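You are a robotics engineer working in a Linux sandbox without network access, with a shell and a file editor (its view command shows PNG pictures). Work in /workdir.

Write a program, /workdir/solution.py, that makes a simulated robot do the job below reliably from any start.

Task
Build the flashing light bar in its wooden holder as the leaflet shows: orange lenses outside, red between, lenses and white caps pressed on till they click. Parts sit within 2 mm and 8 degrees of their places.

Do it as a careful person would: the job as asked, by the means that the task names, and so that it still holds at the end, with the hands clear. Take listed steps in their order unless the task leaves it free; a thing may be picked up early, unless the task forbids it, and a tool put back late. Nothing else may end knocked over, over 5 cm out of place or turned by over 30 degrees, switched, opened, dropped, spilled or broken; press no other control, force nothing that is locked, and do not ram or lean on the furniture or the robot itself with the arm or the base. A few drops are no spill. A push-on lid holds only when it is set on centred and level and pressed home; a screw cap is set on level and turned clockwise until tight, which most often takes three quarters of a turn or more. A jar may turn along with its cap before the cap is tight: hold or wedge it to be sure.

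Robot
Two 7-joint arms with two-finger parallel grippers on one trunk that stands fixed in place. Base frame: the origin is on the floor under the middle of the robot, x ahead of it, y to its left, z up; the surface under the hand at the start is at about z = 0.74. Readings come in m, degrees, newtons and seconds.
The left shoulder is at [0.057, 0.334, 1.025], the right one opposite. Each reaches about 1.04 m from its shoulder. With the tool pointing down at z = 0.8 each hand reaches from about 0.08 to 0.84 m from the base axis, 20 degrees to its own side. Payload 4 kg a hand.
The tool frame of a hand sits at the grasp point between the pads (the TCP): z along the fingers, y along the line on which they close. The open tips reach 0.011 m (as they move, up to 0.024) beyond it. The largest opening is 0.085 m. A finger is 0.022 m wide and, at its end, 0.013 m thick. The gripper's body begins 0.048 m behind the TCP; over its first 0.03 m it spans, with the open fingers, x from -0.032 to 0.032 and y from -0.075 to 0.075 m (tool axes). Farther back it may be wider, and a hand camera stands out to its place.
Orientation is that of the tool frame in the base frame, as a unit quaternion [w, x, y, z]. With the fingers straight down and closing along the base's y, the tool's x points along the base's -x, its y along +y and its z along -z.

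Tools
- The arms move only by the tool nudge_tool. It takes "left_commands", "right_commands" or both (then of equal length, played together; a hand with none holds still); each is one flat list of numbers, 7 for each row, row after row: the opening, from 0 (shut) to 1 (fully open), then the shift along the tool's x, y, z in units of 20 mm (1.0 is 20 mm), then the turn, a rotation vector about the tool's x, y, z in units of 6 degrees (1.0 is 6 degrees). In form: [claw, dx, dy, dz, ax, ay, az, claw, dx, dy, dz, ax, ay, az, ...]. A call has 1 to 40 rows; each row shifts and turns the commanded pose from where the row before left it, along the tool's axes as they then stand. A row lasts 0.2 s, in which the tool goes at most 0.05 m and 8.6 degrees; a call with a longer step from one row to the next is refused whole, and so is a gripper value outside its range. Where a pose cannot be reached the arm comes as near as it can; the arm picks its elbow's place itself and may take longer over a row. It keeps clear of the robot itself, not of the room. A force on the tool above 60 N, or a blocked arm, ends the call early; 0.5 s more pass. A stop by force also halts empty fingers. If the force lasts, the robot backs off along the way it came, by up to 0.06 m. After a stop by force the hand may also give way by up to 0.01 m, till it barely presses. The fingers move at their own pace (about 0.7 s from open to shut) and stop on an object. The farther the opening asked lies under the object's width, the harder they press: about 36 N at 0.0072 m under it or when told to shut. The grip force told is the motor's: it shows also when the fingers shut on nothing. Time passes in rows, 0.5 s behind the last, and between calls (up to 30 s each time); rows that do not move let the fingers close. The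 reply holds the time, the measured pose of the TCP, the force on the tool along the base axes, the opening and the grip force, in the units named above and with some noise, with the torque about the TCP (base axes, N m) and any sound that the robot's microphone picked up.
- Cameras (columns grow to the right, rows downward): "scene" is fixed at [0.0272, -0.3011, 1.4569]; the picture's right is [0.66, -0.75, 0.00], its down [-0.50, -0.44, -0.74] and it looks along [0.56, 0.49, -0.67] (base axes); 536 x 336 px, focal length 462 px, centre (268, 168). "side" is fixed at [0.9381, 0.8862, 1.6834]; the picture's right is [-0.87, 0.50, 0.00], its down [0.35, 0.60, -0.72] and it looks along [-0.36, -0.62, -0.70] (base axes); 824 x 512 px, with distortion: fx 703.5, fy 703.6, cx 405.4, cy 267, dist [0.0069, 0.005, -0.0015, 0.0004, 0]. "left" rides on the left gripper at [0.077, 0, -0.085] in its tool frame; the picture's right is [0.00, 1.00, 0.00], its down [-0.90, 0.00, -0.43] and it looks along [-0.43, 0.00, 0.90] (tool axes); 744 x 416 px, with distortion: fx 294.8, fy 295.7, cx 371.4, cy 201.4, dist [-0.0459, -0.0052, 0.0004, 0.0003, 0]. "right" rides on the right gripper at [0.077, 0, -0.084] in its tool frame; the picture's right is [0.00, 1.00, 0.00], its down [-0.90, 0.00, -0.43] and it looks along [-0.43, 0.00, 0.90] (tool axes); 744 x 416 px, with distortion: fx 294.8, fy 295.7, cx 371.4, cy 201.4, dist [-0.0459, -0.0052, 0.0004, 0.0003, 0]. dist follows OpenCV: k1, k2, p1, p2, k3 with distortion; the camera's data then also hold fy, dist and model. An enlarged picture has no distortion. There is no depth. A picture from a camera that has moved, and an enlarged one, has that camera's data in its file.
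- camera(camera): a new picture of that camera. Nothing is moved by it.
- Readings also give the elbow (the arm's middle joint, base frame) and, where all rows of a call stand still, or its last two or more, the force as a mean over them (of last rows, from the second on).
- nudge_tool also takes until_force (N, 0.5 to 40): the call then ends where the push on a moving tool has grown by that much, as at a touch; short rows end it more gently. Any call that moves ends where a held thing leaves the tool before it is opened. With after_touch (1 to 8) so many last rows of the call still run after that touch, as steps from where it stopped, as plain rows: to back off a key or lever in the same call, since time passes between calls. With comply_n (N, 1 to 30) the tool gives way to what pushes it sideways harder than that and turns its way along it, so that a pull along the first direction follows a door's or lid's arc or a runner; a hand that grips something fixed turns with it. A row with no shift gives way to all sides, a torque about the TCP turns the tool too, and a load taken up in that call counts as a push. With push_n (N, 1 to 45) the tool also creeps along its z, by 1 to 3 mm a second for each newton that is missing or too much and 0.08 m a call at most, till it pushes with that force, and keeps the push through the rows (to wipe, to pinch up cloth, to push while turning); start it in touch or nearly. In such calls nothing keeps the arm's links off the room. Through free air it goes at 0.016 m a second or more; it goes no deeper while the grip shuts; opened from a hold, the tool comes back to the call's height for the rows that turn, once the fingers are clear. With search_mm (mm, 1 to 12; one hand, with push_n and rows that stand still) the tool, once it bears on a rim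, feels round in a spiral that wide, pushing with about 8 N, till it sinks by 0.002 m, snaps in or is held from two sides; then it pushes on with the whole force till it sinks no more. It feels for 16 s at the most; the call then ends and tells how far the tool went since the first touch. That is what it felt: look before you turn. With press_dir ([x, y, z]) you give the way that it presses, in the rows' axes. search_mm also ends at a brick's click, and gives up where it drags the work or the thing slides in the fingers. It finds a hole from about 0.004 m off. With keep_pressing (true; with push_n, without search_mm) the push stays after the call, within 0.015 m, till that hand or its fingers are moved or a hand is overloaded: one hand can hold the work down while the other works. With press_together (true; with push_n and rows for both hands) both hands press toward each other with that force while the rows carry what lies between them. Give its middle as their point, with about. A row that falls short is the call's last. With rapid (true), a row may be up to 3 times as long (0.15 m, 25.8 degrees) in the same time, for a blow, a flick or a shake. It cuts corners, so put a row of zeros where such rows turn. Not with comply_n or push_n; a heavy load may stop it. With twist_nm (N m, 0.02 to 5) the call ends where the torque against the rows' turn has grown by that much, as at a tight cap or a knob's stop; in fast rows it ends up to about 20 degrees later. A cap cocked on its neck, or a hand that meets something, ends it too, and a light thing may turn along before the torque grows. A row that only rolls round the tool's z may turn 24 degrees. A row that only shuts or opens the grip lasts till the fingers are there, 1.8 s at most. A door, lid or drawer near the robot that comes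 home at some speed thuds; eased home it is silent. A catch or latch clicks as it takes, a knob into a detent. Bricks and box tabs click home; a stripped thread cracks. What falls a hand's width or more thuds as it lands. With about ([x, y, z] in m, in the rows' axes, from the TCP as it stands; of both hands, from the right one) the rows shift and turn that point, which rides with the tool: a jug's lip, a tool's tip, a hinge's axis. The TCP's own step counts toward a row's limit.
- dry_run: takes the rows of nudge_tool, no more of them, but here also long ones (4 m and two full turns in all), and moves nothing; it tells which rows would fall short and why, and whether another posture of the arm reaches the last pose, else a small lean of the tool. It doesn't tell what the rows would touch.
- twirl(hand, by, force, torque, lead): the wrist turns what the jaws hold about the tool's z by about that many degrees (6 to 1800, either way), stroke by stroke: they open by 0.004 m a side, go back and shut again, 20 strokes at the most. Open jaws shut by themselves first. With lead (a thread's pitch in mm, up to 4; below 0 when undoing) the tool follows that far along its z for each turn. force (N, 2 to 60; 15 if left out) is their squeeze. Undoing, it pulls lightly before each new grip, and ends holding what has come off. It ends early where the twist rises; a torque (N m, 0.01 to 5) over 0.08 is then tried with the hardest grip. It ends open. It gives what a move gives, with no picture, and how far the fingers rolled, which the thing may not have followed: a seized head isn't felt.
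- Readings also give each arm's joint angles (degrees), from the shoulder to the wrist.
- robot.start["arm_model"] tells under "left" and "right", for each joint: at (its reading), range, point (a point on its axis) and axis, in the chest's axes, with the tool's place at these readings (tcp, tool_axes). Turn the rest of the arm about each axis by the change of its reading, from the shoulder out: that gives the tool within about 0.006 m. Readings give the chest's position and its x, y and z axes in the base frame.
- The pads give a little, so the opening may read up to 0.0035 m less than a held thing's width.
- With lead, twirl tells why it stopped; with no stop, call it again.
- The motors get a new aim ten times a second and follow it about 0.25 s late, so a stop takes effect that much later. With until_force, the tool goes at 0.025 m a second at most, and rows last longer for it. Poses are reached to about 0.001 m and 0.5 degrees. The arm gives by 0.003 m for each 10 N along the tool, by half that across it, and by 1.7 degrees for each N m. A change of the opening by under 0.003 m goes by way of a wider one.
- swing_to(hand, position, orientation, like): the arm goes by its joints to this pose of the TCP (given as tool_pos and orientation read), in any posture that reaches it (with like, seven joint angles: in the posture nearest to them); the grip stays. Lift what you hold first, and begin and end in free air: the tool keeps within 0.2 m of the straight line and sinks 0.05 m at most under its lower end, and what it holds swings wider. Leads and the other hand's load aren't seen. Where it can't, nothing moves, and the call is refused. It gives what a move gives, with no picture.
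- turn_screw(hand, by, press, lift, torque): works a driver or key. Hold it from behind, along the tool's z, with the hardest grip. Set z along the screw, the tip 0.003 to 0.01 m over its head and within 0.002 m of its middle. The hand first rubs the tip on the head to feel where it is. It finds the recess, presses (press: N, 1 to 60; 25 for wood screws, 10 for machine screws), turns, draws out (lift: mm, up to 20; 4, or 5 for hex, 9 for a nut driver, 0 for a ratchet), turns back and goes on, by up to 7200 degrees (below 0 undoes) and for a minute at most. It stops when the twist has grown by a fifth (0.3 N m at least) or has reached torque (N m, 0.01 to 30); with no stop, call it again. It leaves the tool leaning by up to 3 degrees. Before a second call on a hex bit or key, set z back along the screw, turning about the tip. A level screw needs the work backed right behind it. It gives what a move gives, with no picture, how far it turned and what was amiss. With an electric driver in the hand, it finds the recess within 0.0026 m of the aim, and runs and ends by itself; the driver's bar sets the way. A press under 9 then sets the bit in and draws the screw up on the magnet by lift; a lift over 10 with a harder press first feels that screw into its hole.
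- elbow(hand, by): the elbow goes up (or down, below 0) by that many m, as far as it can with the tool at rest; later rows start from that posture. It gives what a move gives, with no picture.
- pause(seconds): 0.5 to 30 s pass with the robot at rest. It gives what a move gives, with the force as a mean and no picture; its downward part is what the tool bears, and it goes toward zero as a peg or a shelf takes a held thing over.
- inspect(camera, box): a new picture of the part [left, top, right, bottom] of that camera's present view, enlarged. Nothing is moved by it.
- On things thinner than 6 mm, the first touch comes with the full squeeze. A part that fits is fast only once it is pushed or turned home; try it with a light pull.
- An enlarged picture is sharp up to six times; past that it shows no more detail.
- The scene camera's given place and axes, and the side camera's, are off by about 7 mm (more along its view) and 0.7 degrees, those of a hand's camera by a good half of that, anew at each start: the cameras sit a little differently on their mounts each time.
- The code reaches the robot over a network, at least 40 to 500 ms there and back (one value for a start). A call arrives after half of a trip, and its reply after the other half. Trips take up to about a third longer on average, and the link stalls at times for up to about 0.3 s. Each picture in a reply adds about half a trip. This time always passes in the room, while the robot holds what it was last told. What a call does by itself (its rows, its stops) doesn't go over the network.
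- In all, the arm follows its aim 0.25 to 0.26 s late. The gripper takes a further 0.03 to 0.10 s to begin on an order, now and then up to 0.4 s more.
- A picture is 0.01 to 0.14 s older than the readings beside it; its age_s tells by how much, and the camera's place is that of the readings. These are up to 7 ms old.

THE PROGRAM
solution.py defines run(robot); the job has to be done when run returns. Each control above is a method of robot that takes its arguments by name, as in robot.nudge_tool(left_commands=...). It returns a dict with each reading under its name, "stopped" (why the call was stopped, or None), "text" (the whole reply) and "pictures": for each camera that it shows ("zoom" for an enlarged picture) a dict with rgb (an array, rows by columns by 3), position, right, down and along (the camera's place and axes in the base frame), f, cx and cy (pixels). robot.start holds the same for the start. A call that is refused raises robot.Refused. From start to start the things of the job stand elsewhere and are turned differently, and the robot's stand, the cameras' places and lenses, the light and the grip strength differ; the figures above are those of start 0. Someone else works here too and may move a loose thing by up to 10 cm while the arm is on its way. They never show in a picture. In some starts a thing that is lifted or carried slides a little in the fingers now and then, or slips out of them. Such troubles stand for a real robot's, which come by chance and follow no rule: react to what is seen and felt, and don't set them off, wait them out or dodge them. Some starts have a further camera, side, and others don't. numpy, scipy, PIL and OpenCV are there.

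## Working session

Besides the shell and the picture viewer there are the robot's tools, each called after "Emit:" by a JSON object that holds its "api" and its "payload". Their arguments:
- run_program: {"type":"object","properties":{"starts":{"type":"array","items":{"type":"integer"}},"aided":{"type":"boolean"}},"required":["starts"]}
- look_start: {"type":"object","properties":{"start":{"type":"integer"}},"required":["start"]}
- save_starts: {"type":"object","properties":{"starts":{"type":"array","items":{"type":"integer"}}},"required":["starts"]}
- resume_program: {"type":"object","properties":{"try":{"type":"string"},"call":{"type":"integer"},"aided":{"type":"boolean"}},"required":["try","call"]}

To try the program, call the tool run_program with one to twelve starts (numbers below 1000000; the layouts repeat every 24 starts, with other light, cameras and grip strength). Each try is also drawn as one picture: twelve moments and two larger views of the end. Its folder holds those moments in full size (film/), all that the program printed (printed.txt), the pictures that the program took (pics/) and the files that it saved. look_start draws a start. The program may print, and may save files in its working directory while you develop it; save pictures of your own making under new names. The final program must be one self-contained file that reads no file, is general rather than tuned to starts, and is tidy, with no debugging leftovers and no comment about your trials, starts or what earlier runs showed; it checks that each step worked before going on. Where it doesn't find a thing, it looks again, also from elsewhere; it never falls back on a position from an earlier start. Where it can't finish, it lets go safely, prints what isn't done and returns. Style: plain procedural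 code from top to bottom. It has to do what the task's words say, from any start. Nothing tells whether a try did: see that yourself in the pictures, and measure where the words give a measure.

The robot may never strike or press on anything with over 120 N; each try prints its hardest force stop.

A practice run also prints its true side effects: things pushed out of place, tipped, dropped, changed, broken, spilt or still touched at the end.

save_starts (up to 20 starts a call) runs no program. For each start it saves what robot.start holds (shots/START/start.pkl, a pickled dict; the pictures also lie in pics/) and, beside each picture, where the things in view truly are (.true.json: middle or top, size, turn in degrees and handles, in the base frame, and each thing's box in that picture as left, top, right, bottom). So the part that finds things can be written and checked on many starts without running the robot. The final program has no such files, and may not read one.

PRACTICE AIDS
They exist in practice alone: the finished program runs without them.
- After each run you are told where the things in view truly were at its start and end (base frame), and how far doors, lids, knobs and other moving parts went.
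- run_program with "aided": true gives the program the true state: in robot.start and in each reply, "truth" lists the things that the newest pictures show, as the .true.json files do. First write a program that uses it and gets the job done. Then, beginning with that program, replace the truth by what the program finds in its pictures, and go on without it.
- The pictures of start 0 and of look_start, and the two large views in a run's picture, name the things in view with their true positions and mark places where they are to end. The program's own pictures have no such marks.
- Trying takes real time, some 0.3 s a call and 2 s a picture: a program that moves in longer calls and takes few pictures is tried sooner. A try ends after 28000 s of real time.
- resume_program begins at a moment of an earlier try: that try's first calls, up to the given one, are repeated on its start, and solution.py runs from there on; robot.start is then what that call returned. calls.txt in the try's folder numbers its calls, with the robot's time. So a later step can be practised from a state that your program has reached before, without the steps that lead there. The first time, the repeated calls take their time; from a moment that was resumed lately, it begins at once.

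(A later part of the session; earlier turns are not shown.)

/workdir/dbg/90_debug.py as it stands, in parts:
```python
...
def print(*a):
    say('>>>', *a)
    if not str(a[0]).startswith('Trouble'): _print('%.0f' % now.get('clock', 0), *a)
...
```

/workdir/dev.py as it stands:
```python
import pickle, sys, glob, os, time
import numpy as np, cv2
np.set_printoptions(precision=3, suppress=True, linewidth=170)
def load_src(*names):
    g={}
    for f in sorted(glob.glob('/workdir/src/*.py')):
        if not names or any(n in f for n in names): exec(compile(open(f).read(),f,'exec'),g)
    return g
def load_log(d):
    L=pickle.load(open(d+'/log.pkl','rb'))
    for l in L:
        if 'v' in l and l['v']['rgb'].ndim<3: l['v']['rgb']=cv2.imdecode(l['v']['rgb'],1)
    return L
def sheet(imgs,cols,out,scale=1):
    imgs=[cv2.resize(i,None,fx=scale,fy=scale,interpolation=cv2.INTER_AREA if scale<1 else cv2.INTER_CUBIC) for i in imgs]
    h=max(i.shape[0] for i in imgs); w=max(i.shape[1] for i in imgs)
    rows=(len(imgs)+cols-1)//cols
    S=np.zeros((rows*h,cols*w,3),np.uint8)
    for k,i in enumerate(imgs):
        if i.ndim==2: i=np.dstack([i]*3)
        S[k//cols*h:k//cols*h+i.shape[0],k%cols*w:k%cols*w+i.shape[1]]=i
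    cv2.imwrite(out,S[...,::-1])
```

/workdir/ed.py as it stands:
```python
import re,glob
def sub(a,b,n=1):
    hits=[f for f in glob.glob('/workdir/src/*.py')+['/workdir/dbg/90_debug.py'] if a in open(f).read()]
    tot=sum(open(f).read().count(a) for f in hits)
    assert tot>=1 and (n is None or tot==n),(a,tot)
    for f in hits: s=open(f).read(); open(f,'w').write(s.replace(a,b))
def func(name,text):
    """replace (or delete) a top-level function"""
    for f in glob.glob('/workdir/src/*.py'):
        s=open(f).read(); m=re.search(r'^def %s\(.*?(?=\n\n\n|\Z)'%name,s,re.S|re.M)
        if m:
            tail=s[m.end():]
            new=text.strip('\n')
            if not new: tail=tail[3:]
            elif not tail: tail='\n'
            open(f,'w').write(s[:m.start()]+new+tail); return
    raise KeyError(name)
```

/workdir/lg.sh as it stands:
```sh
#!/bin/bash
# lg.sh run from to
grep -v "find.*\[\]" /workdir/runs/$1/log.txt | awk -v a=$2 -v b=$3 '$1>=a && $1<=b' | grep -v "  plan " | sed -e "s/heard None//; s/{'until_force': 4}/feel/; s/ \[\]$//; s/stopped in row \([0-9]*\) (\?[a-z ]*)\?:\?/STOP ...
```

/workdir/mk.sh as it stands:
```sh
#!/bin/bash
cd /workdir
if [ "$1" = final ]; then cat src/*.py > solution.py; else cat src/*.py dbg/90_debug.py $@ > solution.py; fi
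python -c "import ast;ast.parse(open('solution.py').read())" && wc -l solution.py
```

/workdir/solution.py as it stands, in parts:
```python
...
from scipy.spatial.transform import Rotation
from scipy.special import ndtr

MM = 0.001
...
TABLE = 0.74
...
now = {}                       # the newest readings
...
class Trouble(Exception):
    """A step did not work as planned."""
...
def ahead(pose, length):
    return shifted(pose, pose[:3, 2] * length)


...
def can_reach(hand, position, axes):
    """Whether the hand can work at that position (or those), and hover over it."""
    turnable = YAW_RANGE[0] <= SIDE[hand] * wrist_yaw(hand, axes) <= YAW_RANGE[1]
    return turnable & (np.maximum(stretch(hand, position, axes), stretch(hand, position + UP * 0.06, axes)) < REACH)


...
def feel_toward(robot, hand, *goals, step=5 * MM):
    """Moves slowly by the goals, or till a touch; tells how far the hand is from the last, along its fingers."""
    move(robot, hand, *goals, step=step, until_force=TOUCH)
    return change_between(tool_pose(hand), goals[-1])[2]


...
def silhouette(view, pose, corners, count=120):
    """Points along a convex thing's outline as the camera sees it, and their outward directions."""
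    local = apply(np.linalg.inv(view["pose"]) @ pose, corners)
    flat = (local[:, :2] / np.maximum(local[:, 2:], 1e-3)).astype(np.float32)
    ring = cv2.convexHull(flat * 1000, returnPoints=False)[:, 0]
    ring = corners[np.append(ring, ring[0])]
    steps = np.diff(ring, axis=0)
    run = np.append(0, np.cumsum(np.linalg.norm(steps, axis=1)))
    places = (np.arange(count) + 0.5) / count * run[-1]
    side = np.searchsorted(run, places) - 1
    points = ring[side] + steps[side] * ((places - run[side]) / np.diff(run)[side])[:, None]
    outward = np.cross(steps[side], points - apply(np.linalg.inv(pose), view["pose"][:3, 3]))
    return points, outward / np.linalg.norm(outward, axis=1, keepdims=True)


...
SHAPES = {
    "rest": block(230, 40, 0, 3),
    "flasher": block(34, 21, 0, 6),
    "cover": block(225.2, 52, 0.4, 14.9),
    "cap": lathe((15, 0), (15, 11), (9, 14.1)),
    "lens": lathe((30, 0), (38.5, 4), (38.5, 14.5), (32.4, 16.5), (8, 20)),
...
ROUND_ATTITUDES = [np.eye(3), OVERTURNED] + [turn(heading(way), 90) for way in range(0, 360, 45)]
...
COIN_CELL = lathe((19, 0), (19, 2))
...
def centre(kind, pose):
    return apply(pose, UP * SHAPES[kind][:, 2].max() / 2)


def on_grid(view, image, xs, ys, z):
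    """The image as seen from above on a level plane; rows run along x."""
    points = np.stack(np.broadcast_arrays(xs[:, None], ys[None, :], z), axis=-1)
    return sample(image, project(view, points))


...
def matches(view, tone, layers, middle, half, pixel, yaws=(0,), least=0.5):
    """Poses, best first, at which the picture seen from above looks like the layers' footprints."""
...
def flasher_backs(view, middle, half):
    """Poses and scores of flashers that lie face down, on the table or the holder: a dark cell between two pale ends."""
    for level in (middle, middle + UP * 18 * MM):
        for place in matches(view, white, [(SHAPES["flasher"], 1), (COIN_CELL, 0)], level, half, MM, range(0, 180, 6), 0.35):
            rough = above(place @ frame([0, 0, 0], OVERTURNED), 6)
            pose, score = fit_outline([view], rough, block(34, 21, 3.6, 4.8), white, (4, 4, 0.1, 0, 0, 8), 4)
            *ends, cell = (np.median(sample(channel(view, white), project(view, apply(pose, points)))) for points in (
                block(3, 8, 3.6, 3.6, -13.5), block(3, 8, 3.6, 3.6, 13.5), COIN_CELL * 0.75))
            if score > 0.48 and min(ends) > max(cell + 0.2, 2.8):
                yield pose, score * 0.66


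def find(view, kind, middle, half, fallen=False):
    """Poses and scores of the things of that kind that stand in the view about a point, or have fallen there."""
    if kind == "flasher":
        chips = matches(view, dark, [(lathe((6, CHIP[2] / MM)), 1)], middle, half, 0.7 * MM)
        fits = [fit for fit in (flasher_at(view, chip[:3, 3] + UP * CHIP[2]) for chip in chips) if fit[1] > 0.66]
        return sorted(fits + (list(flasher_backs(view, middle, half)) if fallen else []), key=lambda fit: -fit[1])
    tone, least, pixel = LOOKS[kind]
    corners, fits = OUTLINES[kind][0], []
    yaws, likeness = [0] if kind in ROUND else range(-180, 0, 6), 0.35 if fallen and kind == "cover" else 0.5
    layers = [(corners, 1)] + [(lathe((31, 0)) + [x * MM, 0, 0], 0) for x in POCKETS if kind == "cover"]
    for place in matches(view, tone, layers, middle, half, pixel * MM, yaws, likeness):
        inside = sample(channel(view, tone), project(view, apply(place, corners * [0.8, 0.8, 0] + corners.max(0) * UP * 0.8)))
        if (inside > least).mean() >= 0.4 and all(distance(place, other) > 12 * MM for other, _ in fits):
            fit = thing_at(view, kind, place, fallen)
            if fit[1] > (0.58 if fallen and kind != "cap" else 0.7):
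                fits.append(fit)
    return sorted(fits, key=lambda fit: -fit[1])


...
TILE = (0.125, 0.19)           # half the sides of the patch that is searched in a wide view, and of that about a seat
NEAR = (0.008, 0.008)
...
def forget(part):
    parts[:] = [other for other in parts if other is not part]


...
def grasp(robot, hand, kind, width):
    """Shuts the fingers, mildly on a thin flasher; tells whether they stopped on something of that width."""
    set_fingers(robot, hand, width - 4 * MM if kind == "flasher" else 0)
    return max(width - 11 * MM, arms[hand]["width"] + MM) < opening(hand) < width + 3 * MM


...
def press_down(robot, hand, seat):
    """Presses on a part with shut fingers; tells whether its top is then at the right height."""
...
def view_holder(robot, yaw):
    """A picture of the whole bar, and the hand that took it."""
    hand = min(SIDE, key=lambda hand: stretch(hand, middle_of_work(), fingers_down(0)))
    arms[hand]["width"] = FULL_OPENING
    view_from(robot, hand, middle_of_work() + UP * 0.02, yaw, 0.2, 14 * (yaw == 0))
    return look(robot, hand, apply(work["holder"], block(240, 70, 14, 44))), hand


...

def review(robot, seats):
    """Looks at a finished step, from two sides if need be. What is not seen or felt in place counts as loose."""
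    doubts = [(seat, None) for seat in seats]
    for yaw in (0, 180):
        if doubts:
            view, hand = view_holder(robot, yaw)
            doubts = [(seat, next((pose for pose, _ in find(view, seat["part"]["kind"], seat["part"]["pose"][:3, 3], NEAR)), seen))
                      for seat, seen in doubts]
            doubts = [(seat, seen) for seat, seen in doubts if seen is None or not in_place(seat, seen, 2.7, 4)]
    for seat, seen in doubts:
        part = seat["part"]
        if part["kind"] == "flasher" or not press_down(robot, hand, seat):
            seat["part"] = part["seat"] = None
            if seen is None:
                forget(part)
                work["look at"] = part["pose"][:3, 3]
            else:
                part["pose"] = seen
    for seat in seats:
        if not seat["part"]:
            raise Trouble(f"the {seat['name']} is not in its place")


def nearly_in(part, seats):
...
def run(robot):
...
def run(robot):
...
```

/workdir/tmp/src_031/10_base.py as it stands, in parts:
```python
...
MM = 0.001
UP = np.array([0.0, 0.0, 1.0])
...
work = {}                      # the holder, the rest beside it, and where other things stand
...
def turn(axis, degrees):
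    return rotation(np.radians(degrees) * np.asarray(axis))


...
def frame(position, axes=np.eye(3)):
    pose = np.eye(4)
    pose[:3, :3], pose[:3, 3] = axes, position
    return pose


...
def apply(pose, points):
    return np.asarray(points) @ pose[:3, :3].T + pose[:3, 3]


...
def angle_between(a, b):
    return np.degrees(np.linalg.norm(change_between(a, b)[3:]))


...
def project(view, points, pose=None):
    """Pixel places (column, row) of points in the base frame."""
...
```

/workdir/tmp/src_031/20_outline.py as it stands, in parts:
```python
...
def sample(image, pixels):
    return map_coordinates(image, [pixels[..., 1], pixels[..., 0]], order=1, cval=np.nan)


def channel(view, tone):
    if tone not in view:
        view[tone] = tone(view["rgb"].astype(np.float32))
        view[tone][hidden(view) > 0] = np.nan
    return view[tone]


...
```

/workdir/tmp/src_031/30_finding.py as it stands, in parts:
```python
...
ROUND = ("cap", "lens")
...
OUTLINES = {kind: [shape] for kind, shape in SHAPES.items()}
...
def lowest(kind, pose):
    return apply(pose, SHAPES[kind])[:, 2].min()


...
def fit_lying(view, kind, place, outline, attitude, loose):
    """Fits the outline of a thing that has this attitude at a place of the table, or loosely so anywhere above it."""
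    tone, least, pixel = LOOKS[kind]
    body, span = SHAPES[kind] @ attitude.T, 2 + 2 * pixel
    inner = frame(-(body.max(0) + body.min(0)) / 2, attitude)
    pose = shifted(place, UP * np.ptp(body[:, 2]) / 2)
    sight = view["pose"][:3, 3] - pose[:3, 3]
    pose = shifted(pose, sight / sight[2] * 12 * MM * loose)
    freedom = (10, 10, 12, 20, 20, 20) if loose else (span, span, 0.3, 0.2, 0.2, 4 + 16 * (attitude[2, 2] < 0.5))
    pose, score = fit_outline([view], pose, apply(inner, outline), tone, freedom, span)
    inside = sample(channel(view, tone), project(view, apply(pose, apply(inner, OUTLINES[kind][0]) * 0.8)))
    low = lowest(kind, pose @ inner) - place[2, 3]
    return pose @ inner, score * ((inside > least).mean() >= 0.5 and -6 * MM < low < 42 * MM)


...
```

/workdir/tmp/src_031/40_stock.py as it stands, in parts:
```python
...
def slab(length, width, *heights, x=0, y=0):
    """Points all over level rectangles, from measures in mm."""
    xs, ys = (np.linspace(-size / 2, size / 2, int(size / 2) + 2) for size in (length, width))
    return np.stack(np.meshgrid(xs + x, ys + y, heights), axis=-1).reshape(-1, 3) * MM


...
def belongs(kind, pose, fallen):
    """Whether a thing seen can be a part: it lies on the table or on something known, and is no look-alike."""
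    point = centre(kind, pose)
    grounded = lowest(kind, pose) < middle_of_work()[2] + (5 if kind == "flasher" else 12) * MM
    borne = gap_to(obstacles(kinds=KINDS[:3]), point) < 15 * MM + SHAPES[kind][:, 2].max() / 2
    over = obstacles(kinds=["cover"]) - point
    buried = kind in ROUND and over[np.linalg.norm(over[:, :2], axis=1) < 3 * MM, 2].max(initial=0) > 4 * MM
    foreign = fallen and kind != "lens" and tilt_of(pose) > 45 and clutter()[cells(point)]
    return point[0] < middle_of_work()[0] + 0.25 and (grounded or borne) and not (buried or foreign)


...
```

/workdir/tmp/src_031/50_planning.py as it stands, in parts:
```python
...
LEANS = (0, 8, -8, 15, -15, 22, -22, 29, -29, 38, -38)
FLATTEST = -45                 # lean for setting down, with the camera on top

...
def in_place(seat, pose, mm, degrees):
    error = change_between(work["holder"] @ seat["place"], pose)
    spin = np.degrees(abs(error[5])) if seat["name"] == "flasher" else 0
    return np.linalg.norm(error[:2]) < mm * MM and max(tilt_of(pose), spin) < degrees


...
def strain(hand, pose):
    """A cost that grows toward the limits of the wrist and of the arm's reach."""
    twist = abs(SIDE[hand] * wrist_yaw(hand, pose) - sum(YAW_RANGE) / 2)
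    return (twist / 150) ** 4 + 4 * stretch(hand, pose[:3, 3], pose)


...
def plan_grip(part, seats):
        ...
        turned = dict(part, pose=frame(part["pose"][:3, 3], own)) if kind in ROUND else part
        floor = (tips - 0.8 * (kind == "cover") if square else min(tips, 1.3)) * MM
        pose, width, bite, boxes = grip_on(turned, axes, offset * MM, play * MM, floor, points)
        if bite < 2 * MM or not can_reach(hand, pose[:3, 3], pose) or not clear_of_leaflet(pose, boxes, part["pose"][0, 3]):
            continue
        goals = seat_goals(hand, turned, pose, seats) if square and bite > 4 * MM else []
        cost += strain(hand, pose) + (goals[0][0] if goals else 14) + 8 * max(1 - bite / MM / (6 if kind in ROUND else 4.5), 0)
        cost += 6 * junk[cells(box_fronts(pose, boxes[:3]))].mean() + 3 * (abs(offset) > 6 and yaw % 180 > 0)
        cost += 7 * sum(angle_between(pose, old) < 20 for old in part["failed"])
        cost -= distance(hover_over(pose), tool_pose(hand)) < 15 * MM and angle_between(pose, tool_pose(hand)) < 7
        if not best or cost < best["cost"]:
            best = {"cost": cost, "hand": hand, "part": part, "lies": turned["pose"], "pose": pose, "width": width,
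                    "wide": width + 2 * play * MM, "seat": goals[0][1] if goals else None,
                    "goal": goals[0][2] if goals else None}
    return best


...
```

```bash
cd /workdir; python - <<'E'
from ed import *
sub('''    inside = sample(channel(view, tone), project(view, apply(pose, apply(inner, OUTLINES[kind][0]) * 0.8)))
    low = lowest(kind, pose @ inner) - place[2, 3]
    return pose @ inner, score * ((inside > least).mean() >= 0.5 and -6 * MM < low < 42 * MM)
''','''    inside = project(view, apply(pose, apply(inner, OUTLINES[kind][0]) * 0.8))
    toned = sample(channel(view, tone), inside) > least
    if kind == "cover":                                          # the grey back plate has the same outline
        toned &= sample(view["rgb"].max(-1).astype(np.float32), inside) < 112
    return pose @ inner, score * (toned.mean() >= 0.5 and -6 * MM < lowest(kind, pose @ inner) - place[2, 3] < 42 * MM)
''')
sub('''    buried = kind in ROUND and over[np.linalg.norm(over[:, :2], axis=1) < 3 * MM, 2].max(initial=0) > 4 * MM
''','''    buried = kind in ROUND and over[np.linalg.norm(over[:, :2], axis=1) < 3 * MM, 2].max(initial=0) > 4 * MM
    plate = apply(np.linalg.inv(pose) @ work["holder"], slab(226, 52, 14)) / MM
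    buried |= kind == "cover" and plate[(abs(plate[:, :2]) < [100, 20]).all(axis=1), 2].max(initial=0) > 10
''')
sub('''        cost += 7 * sum(angle_between(pose, old) < 20 for old in part["failed"])
''','''        cost += sum(7 * (angle_between(pose, old) < 20) + 5 * (angle_between(pose @ HALF_TURN, old) < 20) for old in part["failed"])
''')
sub('''FLATTEST = -45 ''','''HALF_TURN = frame([0, 0, 0], turn(UP, 180))
FLATTEST = -45 ''')
E
cat > t14.py <<'E'
from dev import *
g=load_src(); L=load_log('runs/032_start129'); g['work'].update(pickle.load(open('runs/032_start129/work.pkl','rb'))); H=g['work']['holder']
for k in (47,48,55):
    v=L[k]['v']
    for p,q in g['find'](v,'cover',H[:3,3]+[.05,.08*(k!=48),0],g['TILE'],True): print(k,((p[:3,3]-H[:3,3])*1000).round(),round(q,2),g['belongs']('cover',p,True))
E
python t14.py; cat t7.py | head -30; python t7.py 2>&1 | tail -22 | cut -c1-150
```

```text
47 [ 91. 123.  -0.] 0.99 True
47 [ 88. 178.   0.] 0.63 True
47 [92. 68.  0.] 0.63 True
48 [ 90. 121.  -0.] 0.64 True
55 [ 90. 122.  -0.] 0.69 True
from dev import *
g=load_src(); globals().update(g)
for run in sys.argv[1:]:
  L=load_log(run); work.update(pickle.load(open(run+'/work.pkl','rb'))); H=work['holder'][:3,3]
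  for i,l in enumerate(L):
    v=l['v']; t=[t for t in l['truth'] or [] if 'cover' in t['name']]
    if not t or l['kind']: continue
    t=t[0]; c=np.array(t['centre'])
    if l['tag'] not in ('survey','look_again','drop') or c[2]<TABLE+.012 or np.linalg.norm(project(v,c)-[372,208])>190 or (t['tilt']<2 and i not in (34,35,36)): continue
    t0=time.time(); f=find(v,'cover',on_table(c),(.05,.05),True)
    print(run[5:],i,l['tag'][:6],'z%.0f t%d'%((c[2]-TABLE)/MM,t['tilt']),['%s t%.0f q%.2f'%(((centre('cover',p)-c)/MM).round(),tilt_of(p),s) for p,s in f],'%.1fs'%(time.time()-t0))
```

```bash
cd /workdir; python t7.py runs/027_start7[235] runs/028_start7[69] runs/028_start8[03] 2>&1 | cut -c1-130 | head -24; ./lg.sh 032_start125 355 369 110 | grep -v "SEEN\|part-goal" | head; ./lg.sh 032_start129 491 497 110 >/dev/null; grep -B1 "TAKE cover" runs/032_start*/log.txt | grep plan | sed 's/.*start//; s/.log.txt-//; s/  */ /g; s/plan cover//; s/t [0-9.]* \(left\|right\)/\1/' | cut -c1-100
```

```text
027_start72 34 survey z22 t0 [] 0.4s
027_start73 34 survey z22 t0 ['[ 3.  0. -8.] t16 q0.82'] 1.3s
027_start73 35 look_a z22 t0 ['[ 2. -0.  1.] t4 q0.68'] 1.0s
027_start73 36 look_a z22 t0 ['[-2.  1.  1.] t2 q0.73'] 1.0s
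027_start73 38 survey z29 t20 [] 1.0s
027_start73 47 survey z29 t20 ['[1. 0. 0.] t19 q0.85'] 1.0s
027_start73 56 survey z29 t20 ['[-0.  6. 12.] t17 q0.73', '[  2. -45.   4.] t4 q0.66'] 2.4s
028_start79 24 survey z15 t16 ['[ 0.  1. -2.] t16 q0.92'] 1.0s
028_start79 25 look_a z15 t16 ['[ 1. -0. -1.] t16 q1.00'] 1.2s
028_start79 35 survey z22 t0 ['[-3. -0.  4.] t1 q0.79'] 1.1s
028_start83 35 survey z15 t5 ['[ 0.  0. -1.] t9 q0.77'] 1.1s
028_start83 36 look_a z15 t5 ['[ 0. -0. -1.] t6 q0.84'] 1.1s
360.1 look #29 look_again
360.1 find cover ['[93.8 -65.8 0.0] y-94 t0 q0.99'] t 0.4
360.1 TAKE cover left
365.7 L feel miss [0.3 0.4 -1.2] F [-0.2, 0.1, -0.3] w 35.6/0N 
367.2 L feel miss [-0.6 -0.2 6.5] F [0.5, -0.7, 0.0] w 35.6/0N STOP3
368.4 look #30 look_again
368.4 find cover ['[102.4 -21.9 -0.2] y-94 t0 q0.65'] t 0.7
368.4 >>> Trouble: the fingers met something on the way to the cover
368.4 PLATE CHECK
120 295.3  [99.0 9.4 0.0] left cost 4.1 yaw 173 lean 0 w 26.2/35.2 z 32.2 seat 0.0
121 423.5  [151.0 -50.0 -0.9] right cost 18.5 yaw -172 lean 22 w 26.2/35.2 z 27.4 seat None
121 443.6  [89.8 -117.6 -1.1] right cost 5.3 yaw -180 lean 8 w 26.2/35.2 z 32.1 seat 0.0
122 294.7  [124.1 -22.5 -0.2] left cost 5.1 yaw 172 lean 8 w 26.2/35.2 z 33.0 seat 0.0
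123 295.1  [86.6 -42.0 0.0] left cost 5.1 yaw 177 lean 8 w 26.2/35.2 z 32.8 seat 0.0
124 411.8  [114.2 -81.8 0.1] left cost 5.1 yaw 185 lean 8 w 26.2/35.2 z 33.2 seat 0.0
125 360.1  [93.8 -65.8 0.0] left cost 4.0 yaw 176 lean 0 w 26.2/35.2 z 32.5 seat 0.0
125 392.5  [105.8 30.5 0.0] left cost 3.9 yaw 176 lean 0 w 26.2/35.2 z 32.6 seat 0.0
126 307.4  [118.5 -10.3 -0.3] right cost 5.1 yaw -179 lean 8 w 26.2/35.2 z 32.4 seat 0.0
127 259.5  [96.7 -29.9 0.3] left cost 5.9 yaw 171 lean 15 w 26.2/35.2 z 33.6 seat 0.0
128 264.6  [125.4 -46.1 -0.4] right cost 5.3 yaw -200 lean 8 w 26.2/35.2 z 32.5 seat 0.0
129 491.1  [146.3 49.5 -0.5] left cost 18.5 yaw 165 lean 22 w 26.2/35.2 z 27.8 seat None
129 514.1  [150.7 48.6 -0.4] left cost 19.4 yaw -13 lean 22 w 26.2/35.2 z 27.1 seat None
129 537.2  [-0.3 -2.7 0.9] left cost 21.6 yaw 90 lean 0 w 52.0/79.0 z 34.8 seat None
129 726.3  [0.5 -2.4 1.0] left cost 21.5 yaw 90 lean 0 w 52.0/79.0 z 34.8 seat None
129 940.0  [3.4 -5.4 7.5] left cost 21.1 yaw 180 lean 0 w 26.2/35.2 z 46.2 seat None
1291143.9  [-0.2 0.2 -0.0] left cost 23.2 yaw 90 lean 0 w 52.0/79.0 z 34.8 seat None
1291177.3  [0.1 0.4 -0.1] right cost 23.2 yaw -90 lean 0 w 52.0/79.0 z 34.8 seat None
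1291234.2  [0.5 -3.0 0.9] left cost 21.6 yaw 90 lean 0 w 52.0/79.0 z 34.8 seat None
1291263.0  [-0.1 -0.0 0.3] right cost 22.7 yaw -90 lean 0 w 52.0/79.0 z 34.8 seat None
1291292.0  [0.7 -2.8 1.0] left cost 25.9 yaw 90 lean 22 w 52.0/79.0 z 37.7 seat None
130 268.1  [74.2 -128.3 -0.7] right cost 4.2 yaw -176 lean 0 w 26.2/35.2 z 31.8 seat 0.0
131 409.4  [93.8 15.4 0.5] left cost 3.9 yaw 176 lean 0 w 26.2/35.2 z 32.6 seat 0.0
```

```bash
cd /workdir; ./mk.sh final; python - <<'E'
import ast,re
s=open('solution.py').read(); t=ast.parse(s)
names=[n.name for n in t.body if isinstance(n,(ast.FunctionDef,ast.ClassDef))]+[x.id for n in t.body if isinstance(n,ast.Assign) for x in n.targets if isinstance(x,ast.Name)]+[a.asname or a.name for n in t.body if isinstance(n,(ast.Import,ast.ImportFrom)) for a in n.names]
print('unused',[n for n in names if len(re.findall(r'\b%s\b'%n,s))<2])
for f in t.body:
    if isinstance(f,ast.FunctionDef):
        st={n.id for n in ast.walk(f) if isinstance(n,ast.Name) and isinstance(n.ctx,ast.Store)}|{a.arg for a in f.args.args}; ld={n.id for n in ast.walk(f) if isinstance(n,ast.Name) and isinstance(n.ctx,ast.Load)}
        if st-ld-{'_'}: print(f.name,st-ld-{'_'})
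        if st&set(names): print('shadow',f.name,st&set(names))
for i,l in enumerate(s.split('\n')):
    if len(l)>124: print(i+1,len(l),l.strip()[:150])
E
grep -n "#" solution.py | grep -v "# ----" | sed 's/.*#//' | tr '\n' ';' | cut -c1-2500
```

```text
1526 solution.py
unused ['ndtr']
shadow silhouette {'run'}
shadow grip_on {'play'}
shadow plan_grip {'play'}
472 127 FALLEN_ATTITUDES = {"cap": ROUND_ATTITUDES, "lens": ROUND_ATTITUDES, "cover": [turn([1, 0, 0], tilt) for tilt in (0, 16, -16)]}
648 125 for place in matches(view, white, [(SHAPES["flasher"], 1), (COIN_CELL, 0)], level, half, MM, range(0, 180, 6), 0.35):
668 126 inside = sample(channel(view, tone), project(view, apply(place, corners * [0.8, 0.8, 0] + corners.max(0) * UP * 0.8)))
846 130 return np.linalg.norm((centre(kind, a) - centre(kind, b))[:2]) < (0.12 if kind == "cover" else 1.8 * SHAPES[kind][:, 1].max())
894 128 work["rests"] = sorted((fit for view, target in views for fit in find(view, "rest", target, TILE)), key=lambda fit: -fit[1])
985 127 if seat["name"] == part["name"] and can_reach(hand, tool[:3, 3], tool) and (part["kind"] != "cover" or swing < 95):
1028 125 if (best and cost + 10 * (not square) > best["cost"]) or not can_reach(hand, part["pose"][:3, 3] + UP * 0.025, axes):
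1036 127 cost += strain(hand, pose) + (goals[0][0] if goals else 14) + 8 * max(1 - bite / MM / (6 if kind in ROUND else 4.5), 0)
1038 132 cost += sum(7 * (angle_between(pose, old) < 20) + 5 * (angle_between(pose @ HALF_TURN, old) < 20) for old in part["failed"])
1236 129 if now["stopped"] or feel_toward(robot, taker, ahead(pose, -12 * MM), pose) > 3 * MM or not grasp(robot, taker, kind, width):
1439 131 doubts = [(seat, next((pose for pose, _ in find(view, seat["part"]["kind"], seat["part"]["pose"][:3, 3], NEAR)), seen))
1458 127 return part["kind"] == "flasher" and len(part["failed"]) < 3 and any(in_place(seat, part["pose"], 5, 15) for seat in seats)
1465 133 if part["kind"] not in ROUND and in_place(seat, part["pose"], 2.7, 4) and abs(part["pose"][2, 3] - TABLE - 14 * MM) < 4 * MM:
 TCP height at which the fingers and their load clear the work; shoulder to wrist, with the elbow still a little bent; of the left hand; the right one's is its mirror image; N; what is known of each arm: its build, its camera, what it holds; the newest readings; the holder, the rest beside it, and where other things stand; the parts that have been seen; along the bar, in mm like all measures of the things; its sides may mirror the mat; the tone that it has most of, at least how much, and the grid of the search in mm; middle, size, turn, height over the board, darkness; the metal parts there glare; only the flat print is exact; the grey back plate has the same outline; the leaflet's order: each part's name, place along the bar and height; half the sides of the patch that is searched in a wide view, and of that about a seat; the hand's yaw, the point looked at along and across the bar, the distance, the lean; of the map of the table, which has the holder in its middle; the told camera poses give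 the height best,; those from the arm's readings the place; the tool's yaws on the part, the height of the grip's middle and of the tips (mm);; a flasher or the cover goes into its seat only with one of its first two yaws; of the cover between its middle holes, as the fingers' edges meet it; lean for setting down, with the camera on top; one that has fallen is best gripped from outside; how high over its seat a part may meet a rim, in mm; where one hand passes a part to the other; of the arm, for each newton; seen at a slant, the print tells less; how a fallen part lies shows best from above; what then still catches is wiped in later; a mishap may have shifted the plate or a flasher;
```

```bash
cd /workdir; python - <<'E'
from ed import *
import re
sub("from scipy.special import ndtr\n","")
sub('''    run = np.append(0, np.cumsum(np.linalg.norm(steps, axis=1)))
    places = (np.arange(count) + 0.5) / count * run[-1]
    side = np.searchsorted(run, places) - 1
    points = ring[side] + steps[side] * ((places - run[side]) / np.diff(run)[side])[:, None]''','''    lengths = np.append(0, np.cumsum(np.linalg.norm(steps, axis=1)))
    places = (np.arange(count) + 0.5) / count * lengths[-1]
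    side = np.searchsorted(lengths, places) - 1
    points = ring[side] + steps[side] * ((places - lengths[side]) / np.diff(lengths)[side])[:, None]''')
f='src/50_planning.py'; s=open(f).read(); s=re.sub(r'\bplay\b','slack',s); open(f,'w').write(s)
sub('''FALLEN_ATTITUDES = {"cap": ROUND_ATTITUDES, "lens": ROUND_ATTITUDES, "cover": [turn([1, 0, 0], tilt) for tilt in (0, 16, -16)]}''',
'''FALLEN_ATTITUDES = {
    "cap": ROUND_ATTITUDES, "lens": ROUND_ATTITUDES, "cover": [turn([1, 0, 0], tilt) for tilt in (0, 16, -16)],
}''')
sub('''    for level in (middle, middle + UP * 18 * MM):
        for place in matches(view, white, [(SHAPES["flasher"], 1), (COIN_CELL, 0)], level,''','''    layers = [(SHAPES["flasher"], 1), (COIN_CELL, 0)]
    for level in (middle, middle + UP * 18 * MM):
        for place in matches(view, white, layers, level,''')
sub('''    for place in matches(view, tone, layers, middle, half, pixel * MM, yaws, likeness):
        inside = sample(channel(view, tone), project(view, apply(place, corners * [0.8, 0.8, 0] + corners.max(0) * UP * 0.8)))''',
'''    top = 0.8 * (corners * [1, 1, 0] + corners.max(0) * UP)
    for place in matches(view, tone, layers, middle, half, pixel * MM, yaws, likeness):
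        inside = sample(channel(view, tone), project(view, apply(place, top)))''')
sub('''    return np.linalg.norm((centre(kind, a) - centre(kind, b))[:2]) < (0.12 if kind == "cover" else 1.8 * SHAPES[kind][:, 1].max())''',
'''    least = 0.12 if kind == "cover" else 1.8 * SHAPES[kind][:, 1].max()
    return np.linalg.norm((centre(kind, a) - centre(kind, b))[:2]) < least''')
sub('''    work["rests"] = sorted((fit for view, target in views for fit in find(view, "rest", target, TILE)), key=lambda fit: -fit[1])''',
'''    work["rests"] = best_first(fit for view, target in views for fit in find(view, "rest", target, TILE))''')
sub('''        return sorted(fits + (list(flasher_backs(view, middle, half)) if fallen else []), key=lambda fit: -fit[1])''',
'''        return best_first(fits + (list(flasher_backs(view, middle, half)) if fallen else []))''')
sub('''    return sorted(fits, key=lambda fit: -fit[1])''','''    return best_first(fits)''')
sub('''def on_grid(''','''def best_first(fits):
    return sorted(fits, key=lambda fit: -fit[1])


def on_grid(''')
sub('''            if seat["name"] == part["name"] and can_reach(hand, tool[:3, 3], tool) and (part["kind"] != "cover" or swing < 95):''',
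'''            fitting = seat["name"] == part["name"] and (part["kind"] != "cover" or swing < 95)
            if fitting and can_reach(hand, tool[:3, 3], tool):''')
sub('''        if (best and cost + 10 * (not square) > best["cost"]) or not can_reach(hand, part["pose"][:3, 3] + UP * 0.025, axes):''',
'''        outdone = best and cost + 10 * (not square) > best["cost"]
        if outdone or not can_reach(hand, part["pose"][:3, 3] + UP * 0.025, axes):''')
sub('''        cost += strain(hand, pose) + (goals[0][0] if goals else 14) + 8 * max(''','''        cost += strain(hand, pose) + (goals[0][0] if goals else 14)
        cost += 8 * max(''')
sub('''        cost += sum(7 * (angle_between(pose, old) < 20) + 5 * (angle_between(pose @ HALF_TURN, old) < 20) for old in part["failed"])
''','''        for old in part["failed"]:
            cost += 7 * (angle_between(pose, old) < 20) + 5 * (angle_between(pose @ HALF_TURN, old) < 20)
''')
sub('''    if now["stopped"] or feel_toward(robot, taker, ahead(pose, -12 * MM), pose) > 3 * MM or not grasp(robot, taker, kind, width):''',
'''    arrived = not now["stopped"] and feel_toward(robot, taker, ahead(pose, -12 * MM), pose) <= 3 * MM
    if not arrived or not grasp(robot, taker, kind, width):''')
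func('review','''
def review(robot, seats):
    """Looks at a finished step, from two sides if need be. What is not seen or felt in place counts as loose."""
    doubts = [(seat, []) for seat in seats]
    for yaw in (0, 180):
        if doubts:
            view, hand = view_holder(robot, yaw)
            doubts = [(seat, find(view, seat["part"]["kind"], seat["part"]["pose"][:3, 3], NEAR) or fits)
                      for seat, fits in doubts]
            doubts = [(seat, fits) for seat, fits in doubts if not (fits and in_place(seat, fits[0][0], 2.7, 4))]
    for seat, fits in doubts:
        part = seat["part"]
        if part["kind"] == "flasher" or not press_down(robot, hand, seat):
            seat["part"] = part["seat"] = None
            if fits:
                part["pose"] = fits[0][0]
            else:
                forget(part)
                work["look at"] = part["pose"][:3, 3]
    for seat in seats:
        if not seat["part"]:
            raise Trouble(f"the {seat['name']} is not in its place")
''')
sub('''    return part["kind"] == "flasher" and len(part["failed"]) < 3 and any(in_place(seat, part["pose"], 5, 15) for seat in seats)''',
'''    close = any(in_place(seat, part["pose"], 5, 15) for seat in seats)
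    return close and part["kind"] == "flasher" and len(part["failed"]) < 3''')
sub('''        if part["kind"] not in ROUND and in_place(seat, part["pose"], 2.7, 4) and abs(part["pose"][2, 3] - TABLE - 14 * MM) < 4 * MM:''',
'''        on_plate = abs(part["pose"][2, 3] - TABLE - 14 * MM) < 4 * MM
        if part["kind"] not in ROUND and on_plate and in_place(seat, part["pose"], 2.7, 4):''')
E
./mk.sh final; awk 'length>120' solution.py | wc -l; awk 'length>124' solution.py | wc -l; python t14.py; OMP_NUM_THREADS=1 python t11.py 6; rm -rf tmp/src_033; cp -r src tmp/src_033; md5sum solution.py
```

```text
1541 solution.py
9
0
47 [ 91. 123.  -0.] 0.99 True
47 [ 88. 178.   0.] 0.63 True
47 [92. 68.  0.] 0.63 True
48 [ 90. 121.  -0.] 0.64 True
55 [ 90. 122.  -0.] 0.69 True
0 of 6 no plan; time 1.4500402212142944 4.550043106079102
bc747e428e9d71e7445f3448247e5801  solution.py
```

Emit:
{"api": "run_program", "payload": {"starts": [12,13,14,15,16,17]}}

```text
start 12: the program ran to its end; ended at 693 s after 308 calls; force stops 0; side effects: none; picture: runs/033_start12/film.png
truly, at the start (base frame, m): flasher unit middle [0.553, 0.28, 0.743], turned 120.0 degrees; flasher unit middle [0.618, -0.088, 0.745], turned 138.0 degrees; flasher unit middle [0.728, 0.164, 0.743], turned 82.0 degrees; flasher unit middle [0.768, 0.103, 0.743], turned -139.0 degrees; black front cover middle [0.792, -0.053, 0.748], turned 86.0 degrees; white post cap middle [0.701, 0.236, 0.747], turned -64.0 degrees; white post cap middle [0.747, 0.243, 0.747], turned -27.0 degrees; orange lens middle [0.523, -0.143, 0.75], turned -88.0 degrees; red lens middle [0.556, -0.083, 0.75], turned -104.0 degrees; red lens middle [0.631, -0.163, 0.75], turned 47.0 degrees; orange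 lens middle [0.567, -0.204, 0.75], turned -94.0 degrees; red signal lamp middle [0.54, 0.36, 0.752], turned -89.0 degrees; green signal lamp middle [0.54, 0.41, 0.752], turned -85.0 degrees; teal round cell middle [0.6, 0.345, 0.751], turned -90.0 degrees; blue relay middle [0.547, 0.462, 0.758], turned -95.0 degrees; teal round cell middle [0.65, 0.345, 0.751], turned -90.0 degrees
truly, at the end (base frame, m): flasher unit middle [0.675, 0.076, 0.757], turned -90.0 degrees; flasher unit middle [0.675, -0.02, 0.757], turned -90.0 degrees; flasher unit middle [0.676, 0.029, 0.757], turned -90.0 degrees; flasher unit middle [0.675, -0.068, 0.757], turned -90.0 degrees; black front cover middle [0.675, 0.005, 0.762], turned 90.0 degrees; white post cap middle [0.676, 0.107, 0.777], turned -64.0 degrees; white post cap middle [0.676, -0.099, 0.777], turned -59.0 degrees; orange lens middle [0.675, 0.077, 0.774], turned -163.0 degrees; red lens middle [0.675, -0.019, 0.774], turned -101.0 degrees; red lens middle [0.675, 0.029, 0.774], turned 47.0 degrees; orange lens middle [0.675, -0.067, 0.774], turned -92.0 degrees; green signal lamp middle [0.54, 0.41, 0.752], turned -85.0 degrees; blue relay middle [0.547, 0.462, 0.758], turned -95.0 degrees; red signal lamp middle [0.54, 0.36, 0.752], turned -89.0 degrees; yellow fuse carrier middle [0.547, 0.51, 0.752], turned -86.0 degrees; yellow t-shirt middle [0.629, -0.425, 0.778]
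Trouble: the flasher slipped out of the fingers
The light bar is built.

start 13: the program ran to its end; ended at 541 s after 266 calls; force stops 0; side effects: none; picture: runs/033_start13/film.png
truly, at the start (base frame, m): flasher unit middle [0.7, 0.172, 0.743], turned -42.0 degrees; flasher unit middle [0.643, 0.151, 0.743], turned -106.0 degrees; flasher unit middle [0.537, 0.246, 0.743], turned 39.0 degrees; flasher unit middle [0.495, 0.162, 0.745], turned -7.0 degrees; black front cover middle [0.715, -0.06, 0.748], turned -86.0 degrees; white post cap middle [0.546, 0.171, 0.747], turned -115.0 degrees; white post cap middle [0.752, 0.088, 0.747], turned -109.0 degrees; orange lens middle [0.458, -0.112, 0.75], turned -117.0 degrees; red lens middle [0.443, -0.013, 0.75], turned 132.0 degrees; red lens middle [0.547, -0.158, 0.75], turned -98.0 degrees; orange lens middle [0.437, -0.19, 0.75], turned -69.0 degrees; teal round cell middle [0.55, 0.345, 0.751], turned -90.0 degrees; teal round cell middle [0.5, 0.345, 0.751], turned -90.0 degrees; spacer sleeve middle [0.63, 0.308, 0.756], turned -90.0 degrees; spacer sleeve middle [0.63, 0.355, 0.756], turned -90.0 degrees; red signal lamp middle [0.44, 0.36, 0.752], turned -89.0 degrees
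truly, at the end (base frame, m): flasher unit middle [0.576, -0.018, 0.757], turned -90.0 degrees; flasher unit middle [0.575, -0.066, 0.757], turned -90.0 degrees; flasher unit middle [0.576, 0.077, 0.757], turned -90.0 degrees; flasher unit middle [0.575, 0.029, 0.757], turned -90.0 degrees; black front cover middle [0.576, 0.006, 0.762], turned -90.0 degrees; white post cap middle [0.576, 0.108, 0.777], turned -115.0 degrees; white post cap middle [0.576, -0.098, 0.777], turned -110.0 degrees; orange lens middle [0.576, 0.078, 0.774], turned -116.0 degrees; red lens middle [0.576, 0.03, 0.774], turned 173.0 degrees; red lens middle [0.576, -0.018, 0.774], turned -99.0 degrees; orange lens middle [0.576, -0.066, 0.774], turned -13.0 degrees; blue relay middle [0.447, 0.462, 0.758], turned -95.0 degrees; yellow t-shirt middle [0.529, -0.425, 0.778]; green signal lamp middle [0.44, 0.41, 0.752], turned -85.0 degrees; red signal lamp middle [0.44, 0.36, 0.752], turned -89.0 degrees; yellow fuse carrier middle [0.447, 0.51, 0.752], turned -86.0 degrees
The light bar is built.

start 14: the program ran to its end; ended at 627 s after 310 calls; force stops 0; side effects: none; picture: runs/033_start14/film.png
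truly, at the start (base frame, m): flasher unit middle [0.557, -0.005, 0.743], turned 29.0 degrees; flasher unit middle [0.775, 0.228, 0.743], turned -8.0 degrees; flasher unit middle [0.713, 0.216, 0.743], turned -133.0 degrees; flasher unit middle [0.645, 0.277, 0.743], turned 127.0 degrees; black front cover middle [0.809, 0.031, 0.748], turned -91.0 degrees; white post cap middle [0.65, 0.219, 0.747], turned 40.0 degrees; white post cap middle [0.747, 0.169, 0.747], turned -146.0 degrees; orange lens middle [0.54, -0.14, 0.75], turned -101.0 degrees; red lens middle [0.568, -0.06, 0.75], turned -83.0 degrees; red lens middle [0.726, -0.2, 0.75], turned -73.0 degrees; orange lens middle [0.573, -0.21, 0.75], turned -98.0 degrees; red signal lamp middle [0.54, 0.36, 0.752], turned -89.0 degrees; teal round cell middle [0.6, 0.345, 0.751], turned -90.0 degrees; green signal lamp middle [0.54, 0.41, 0.752], turned -85.0 degrees; teal round cell middle [0.65, 0.345, 0.751], turned -90.0 degrees; blue relay middle [0.547, 0.462, 0.758], turned -95.0 degrees
truly, at the end (base frame, m): flasher unit middle [0.676, -0.02, 0.757], turned -90.0 degrees; flasher unit middle [0.676, -0.068, 0.757], turned -90.0 degrees; flasher unit middle [0.676, 0.076, 0.757], turned -90.0 degrees; flasher unit middle [0.675, 0.028, 0.757], turned -90.0 degrees; black front cover middle [0.675, 0.004, 0.762], turned -90.0 degrees; white post cap middle [0.676, 0.107, 0.777], turned 40.0 degrees; white post cap middle [0.676, -0.099, 0.777], turned -131.0 degrees; orange lens middle [0.675, 0.076, 0.774], turned -160.0 degrees; red lens middle [0.675, -0.02, 0.774], turned -84.0 degrees; red lens middle [0.675, 0.028, 0.774], turned -71.0 degrees; orange lens middle [0.675, -0.068, 0.774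], turned -99.0 degrees; green signal lamp middle [0.54, 0.41, 0.752], turned -85.0 degrees; blue relay middle [0.547, 0.462, 0.758], turned -95.0 degrees; red signal lamp middle [0.54, 0.36, 0.752], turned -89.0 degrees; yellow fuse carrier middle [0.547, 0.51, 0.752], turned -86.0 degrees; yellow t-shirt middle [0.629, -0.425, 0.778]
The light bar is built.

start 15: the program ran to its end; ended at 655 s after 296 calls; force stops 0; side effects: none; picture: runs/033_start15/film.png
truly, at the start (base frame, m): flasher unit middle [0.731, -0.039, 0.743], turned -78.0 degrees; flasher unit middle [0.473, -0.042, 0.743], turned -52.0 degrees; flasher unit middle [0.536, 0.156, 0.743], turned 170.0 degrees; flasher unit middle [0.505, 0.053, 0.753], turned -27.0 degrees; black front cover middle [0.754, -0.214, 0.748], turned -68.0 degrees; white post cap middle [0.736, 0.07, 0.747], turned -117.0 degrees; white post cap middle [0.665, 0.082, 0.747], turned -87.0 degrees; orange lens middle [0.489, -0.193, 0.75], turned -78.0 degrees; red lens middle [0.51, -0.122, 0.75], turned -172.0 degrees; red lens middle [0.606, -0.302, 0.75], turned -172.0 degrees; orange lens middle [0.495, -0.293, 0.75], turned -102.0 degrees; teal round cell middle [0.55, 0.245, 0.751], turned -90.0 degrees; red signal lamp middle [0.49, 0.26, 0.752], turned -89.0 degrees; teal round cell middle [0.6, 0.245, 0.751], turned -90.0 degrees; yellow t-shirt middle [0.579, -0.525, 0.778]; green signal lamp middle [0.49, 0.31, 0.752], turned -85.0 degrees
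truly, at the end (base frame, m): flasher unit middle [0.626, -0.119, 0.757], turned -90.0 degrees; flasher unit middle [0.626, -0.07, 0.757], turned -90.0 degrees; flasher unit middle [0.626, -0.167, 0.757], turned -90.0 degrees; flasher unit middle [0.626, -0.023, 0.757], turned -90.0 degrees; black front cover middle [0.626, -0.095, 0.762], turned -90.0 degrees; white post cap middle [0.625, -0.198, 0.777], turned -117.0 degrees; white post cap middle [0.626, 0.008, 0.777], turned -86.0 degrees; orange lens middle [0.626, -0.023, 0.774], turned -14.0 degrees; red lens middle [0.626, -0.119, 0.774], turned -171.0 degrees; red lens middle [0.626, -0.071, 0.774], turned -172.0 degrees; orange lens middle [0.625, -0.167, 0.774], turned -59.0 degrees; blue relay middle [0.497, 0.362, 0.758], turned -95.0 degrees; yellow fuse carrier middle [0.497, 0.41, 0.752], turned -86.0 degrees; brown probe block middle [0.497, 0.455, 0.752], turned -92.0 degrees; green signal lamp middle [0.49, 0.31, 0.752], turned -85.0 degrees; yellow t-shirt middle [0.579, -0.525, 0.778]
Trouble: the fingers did not close on the flasher as they should
The light bar is built.

start 16: the program ran to its end; ended at 579 s after 269 calls; force stops 0; side effects: none; picture: runs/033_start16/film.png
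truly, at the start (base frame, m): flasher unit middle [0.732, 0.076, 0.743], turned 0.0 degrees; flasher unit middle [0.647, 0.193, 0.743], turned -115.0 degrees; flasher unit middle [0.474, 0.091, 0.743], turned -151.0 degrees; flasher unit middle [0.589, 0.254, 0.743], turned -70.0 degrees; black front cover middle [0.718, -0.125, 0.748], turned 91.0 degrees; white post cap middle [0.604, 0.192, 0.747], turned -97.0 degrees; white post cap middle [0.725, 0.142, 0.747], turned -56.0 degrees; orange lens middle [0.517, -0.122, 0.75], turned 127.0 degrees; red lens middle [0.478, -0.053, 0.75], turned -91.0 degrees; red lens middle [0.582, -0.198, 0.75], turned -105.0 degrees; orange lens middle [0.483, -0.211, 0.75], turned -105.0 degrees; teal round cell middle [0.55, 0.345, 0.751], turned -90.0 degrees; red signal lamp middle [0.49, 0.36, 0.752], turned -89.0 degrees; teal round cell middle [0.6, 0.345, 0.751], turned -90.0 degrees; yellow t-shirt middle [0.579, -0.425, 0.778]; spacer sleeve middle [0.68, 0.308, 0.756], turned -90.0 degrees
truly, at the end (base frame, m): flasher unit middle [0.626, -0.019, 0.757], turned -90.0 degrees; flasher unit middle [0.626, 0.029, 0.757], turned -90.0 degrees; flasher unit middle [0.625, -0.067, 0.757], turned -90.0 degrees; flasher unit middle [0.626, 0.077, 0.757], turned -90.0 degrees; black front cover middle [0.625, 0.004, 0.762], turned 90.0 degrees; white post cap middle [0.626, 0.108, 0.777], turned -98.0 degrees; white post cap middle [0.625, -0.098, 0.777], turned -56.0 degrees; orange lens middle [0.625, -0.068, 0.774], turned 128.0 degrees; red lens middle [0.625, 0.028, 0.774], turned -19.0 degrees; red lens middle [0.625, -0.02, 0.774], turned -108.0 degrees; orange lens middle [0.626, 0.076, 0.774], turned -78.0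 degrees; blue relay middle [0.497, 0.462, 0.758], turned -95.0 degrees; green signal lamp middle [0.49, 0.41, 0.752], turned -85.0 degrees; red signal lamp middle [0.49, 0.36, 0.752], turned -89.0 degrees; yellow t-shirt middle [0.579, -0.425, 0.778]; yellow fuse carrier middle [0.497, 0.51, 0.752], turned -86.0 degrees
The light bar is built.

start 17: the program ran to its end; ended at 827 s after 289 calls; force stops 0; side effects: none; picture: runs/033_start17/film.png
truly, at the start (base frame, m): flasher unit middle [0.644, 0.206, 0.743], turned 144.0 degrees; flasher unit middle [0.506, 0.063, 0.743], turned -18.0 degrees; flasher unit middle [0.686, 0.304, 0.743], turned 172.0 degrees; flasher unit middle [0.813, -0.137, 0.743], turned 99.0 degrees; black front cover middle [0.821, 0.018, 0.748], turned 100.0 degrees; white post cap middle [0.749, 0.141, 0.747], turned -116.0 degrees; white post cap middle [0.75, 0.253, 0.747], turned -80.0 degrees; orange lens middle [0.577, -0.084, 0.75], turned -100.0 degrees; red lens middle [0.527, -0.009, 0.75], turned -101.0 degrees; red lens middle [0.641, -0.113, 0.75], turned -95.0 degrees; orange lens middle [0.563, -0.158, 0.75], turned 137.0 degrees; red signal lamp middle [0.54, 0.41, 0.752], turned -89.0 degrees; green signal lamp middle [0.54, 0.46, 0.752], turned -85.0 degrees; teal round cell middle [0.6, 0.395, 0.751], turned -90.0 degrees; blue relay middle [0.547, 0.512, 0.758], turned -95.0 degrees; teal round cell middle [0.65, 0.395, 0.751], turned -90.0 degrees
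truly, at the end (base frame, m): flasher unit middle [0.675, 0.03, 0.757], turned -90.0 degrees; flasher unit middle [0.674, 0.127, 0.757], turned -90.0 degrees; flasher unit middle [0.675, 0.079, 0.757], turned -90.0 degrees; flasher unit middle [0.674, -0.017, 0.757], turned -90.0 degrees; black front cover middle [0.845, 0.018, 0.748], turned 101.0 degrees; white post cap middle [0.749, 0.141, 0.747], turned -116.0 degrees; white post cap middle [0.75, 0.253, 0.747], turned -80.0 degrees; orange lens middle [0.577, -0.084, 0.75], turned -100.0 degrees; red lens middle [0.527, -0.009, 0.75], turned -101.0 degrees; red lens middle [0.641, -0.113, 0.75], turned -95.0 degrees; orange lens middle [0.563, -0.158, 0.75], turned 137.0 degrees; red signal lamp middle [0.54, 0.41, 0.752], turned -89.0 degrees; green signal lamp middle [0.54, 0.46, 0.752], turned -85.0 degrees; blue relay middle [0.547, 0.512, 0.758], turned -95.0 degrees; yellow t-shirt middle [0.629, -0.375, 0.778]; teal round cell middle [0.6, 0.395, 0.751], turned -90.0 degrees
Trouble: the flasher is not where it was seen
Trouble: the fingers met something on the way to the flasher
Trouble: the fingers met something on the way to the flasher
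Trouble: the flasher is not where it was seen
Trouble: the flasher sits askew in the fingers
Trouble: the cover lies out of reach
Trouble: the cover lies out of reach
Trouble: the cover lies out of reach
Trouble: the cover lies out of reach
Trouble: the cover lies out of reach
Trouble: the cover lies out of reach
Trouble: the cover lies out of reach
Trouble: the cover lies out of reach
Trouble: the cover lies out of reach
Trouble: the cover lies out of reach
Trouble: the cover lies out of reach
Trouble: the cover lies out of reach
Trouble: the cover lies out of reach
Trouble: the cover lies out of reach
Trouble: the cover lies out of reach
Trouble: the cover lies out of reach
Trouble: the cover lies out of reach
Trouble: the cover lies out of reach
Trouble: the cover lies out of reach
Trouble: the cover lies out of reach
Trouble: the cover lies out of reach
Trouble: the cover lies out of reach
Trouble: the cover lies out of reach
Not done: cover, cap, cap, orange lens, red lens, red lens, orange lens
```

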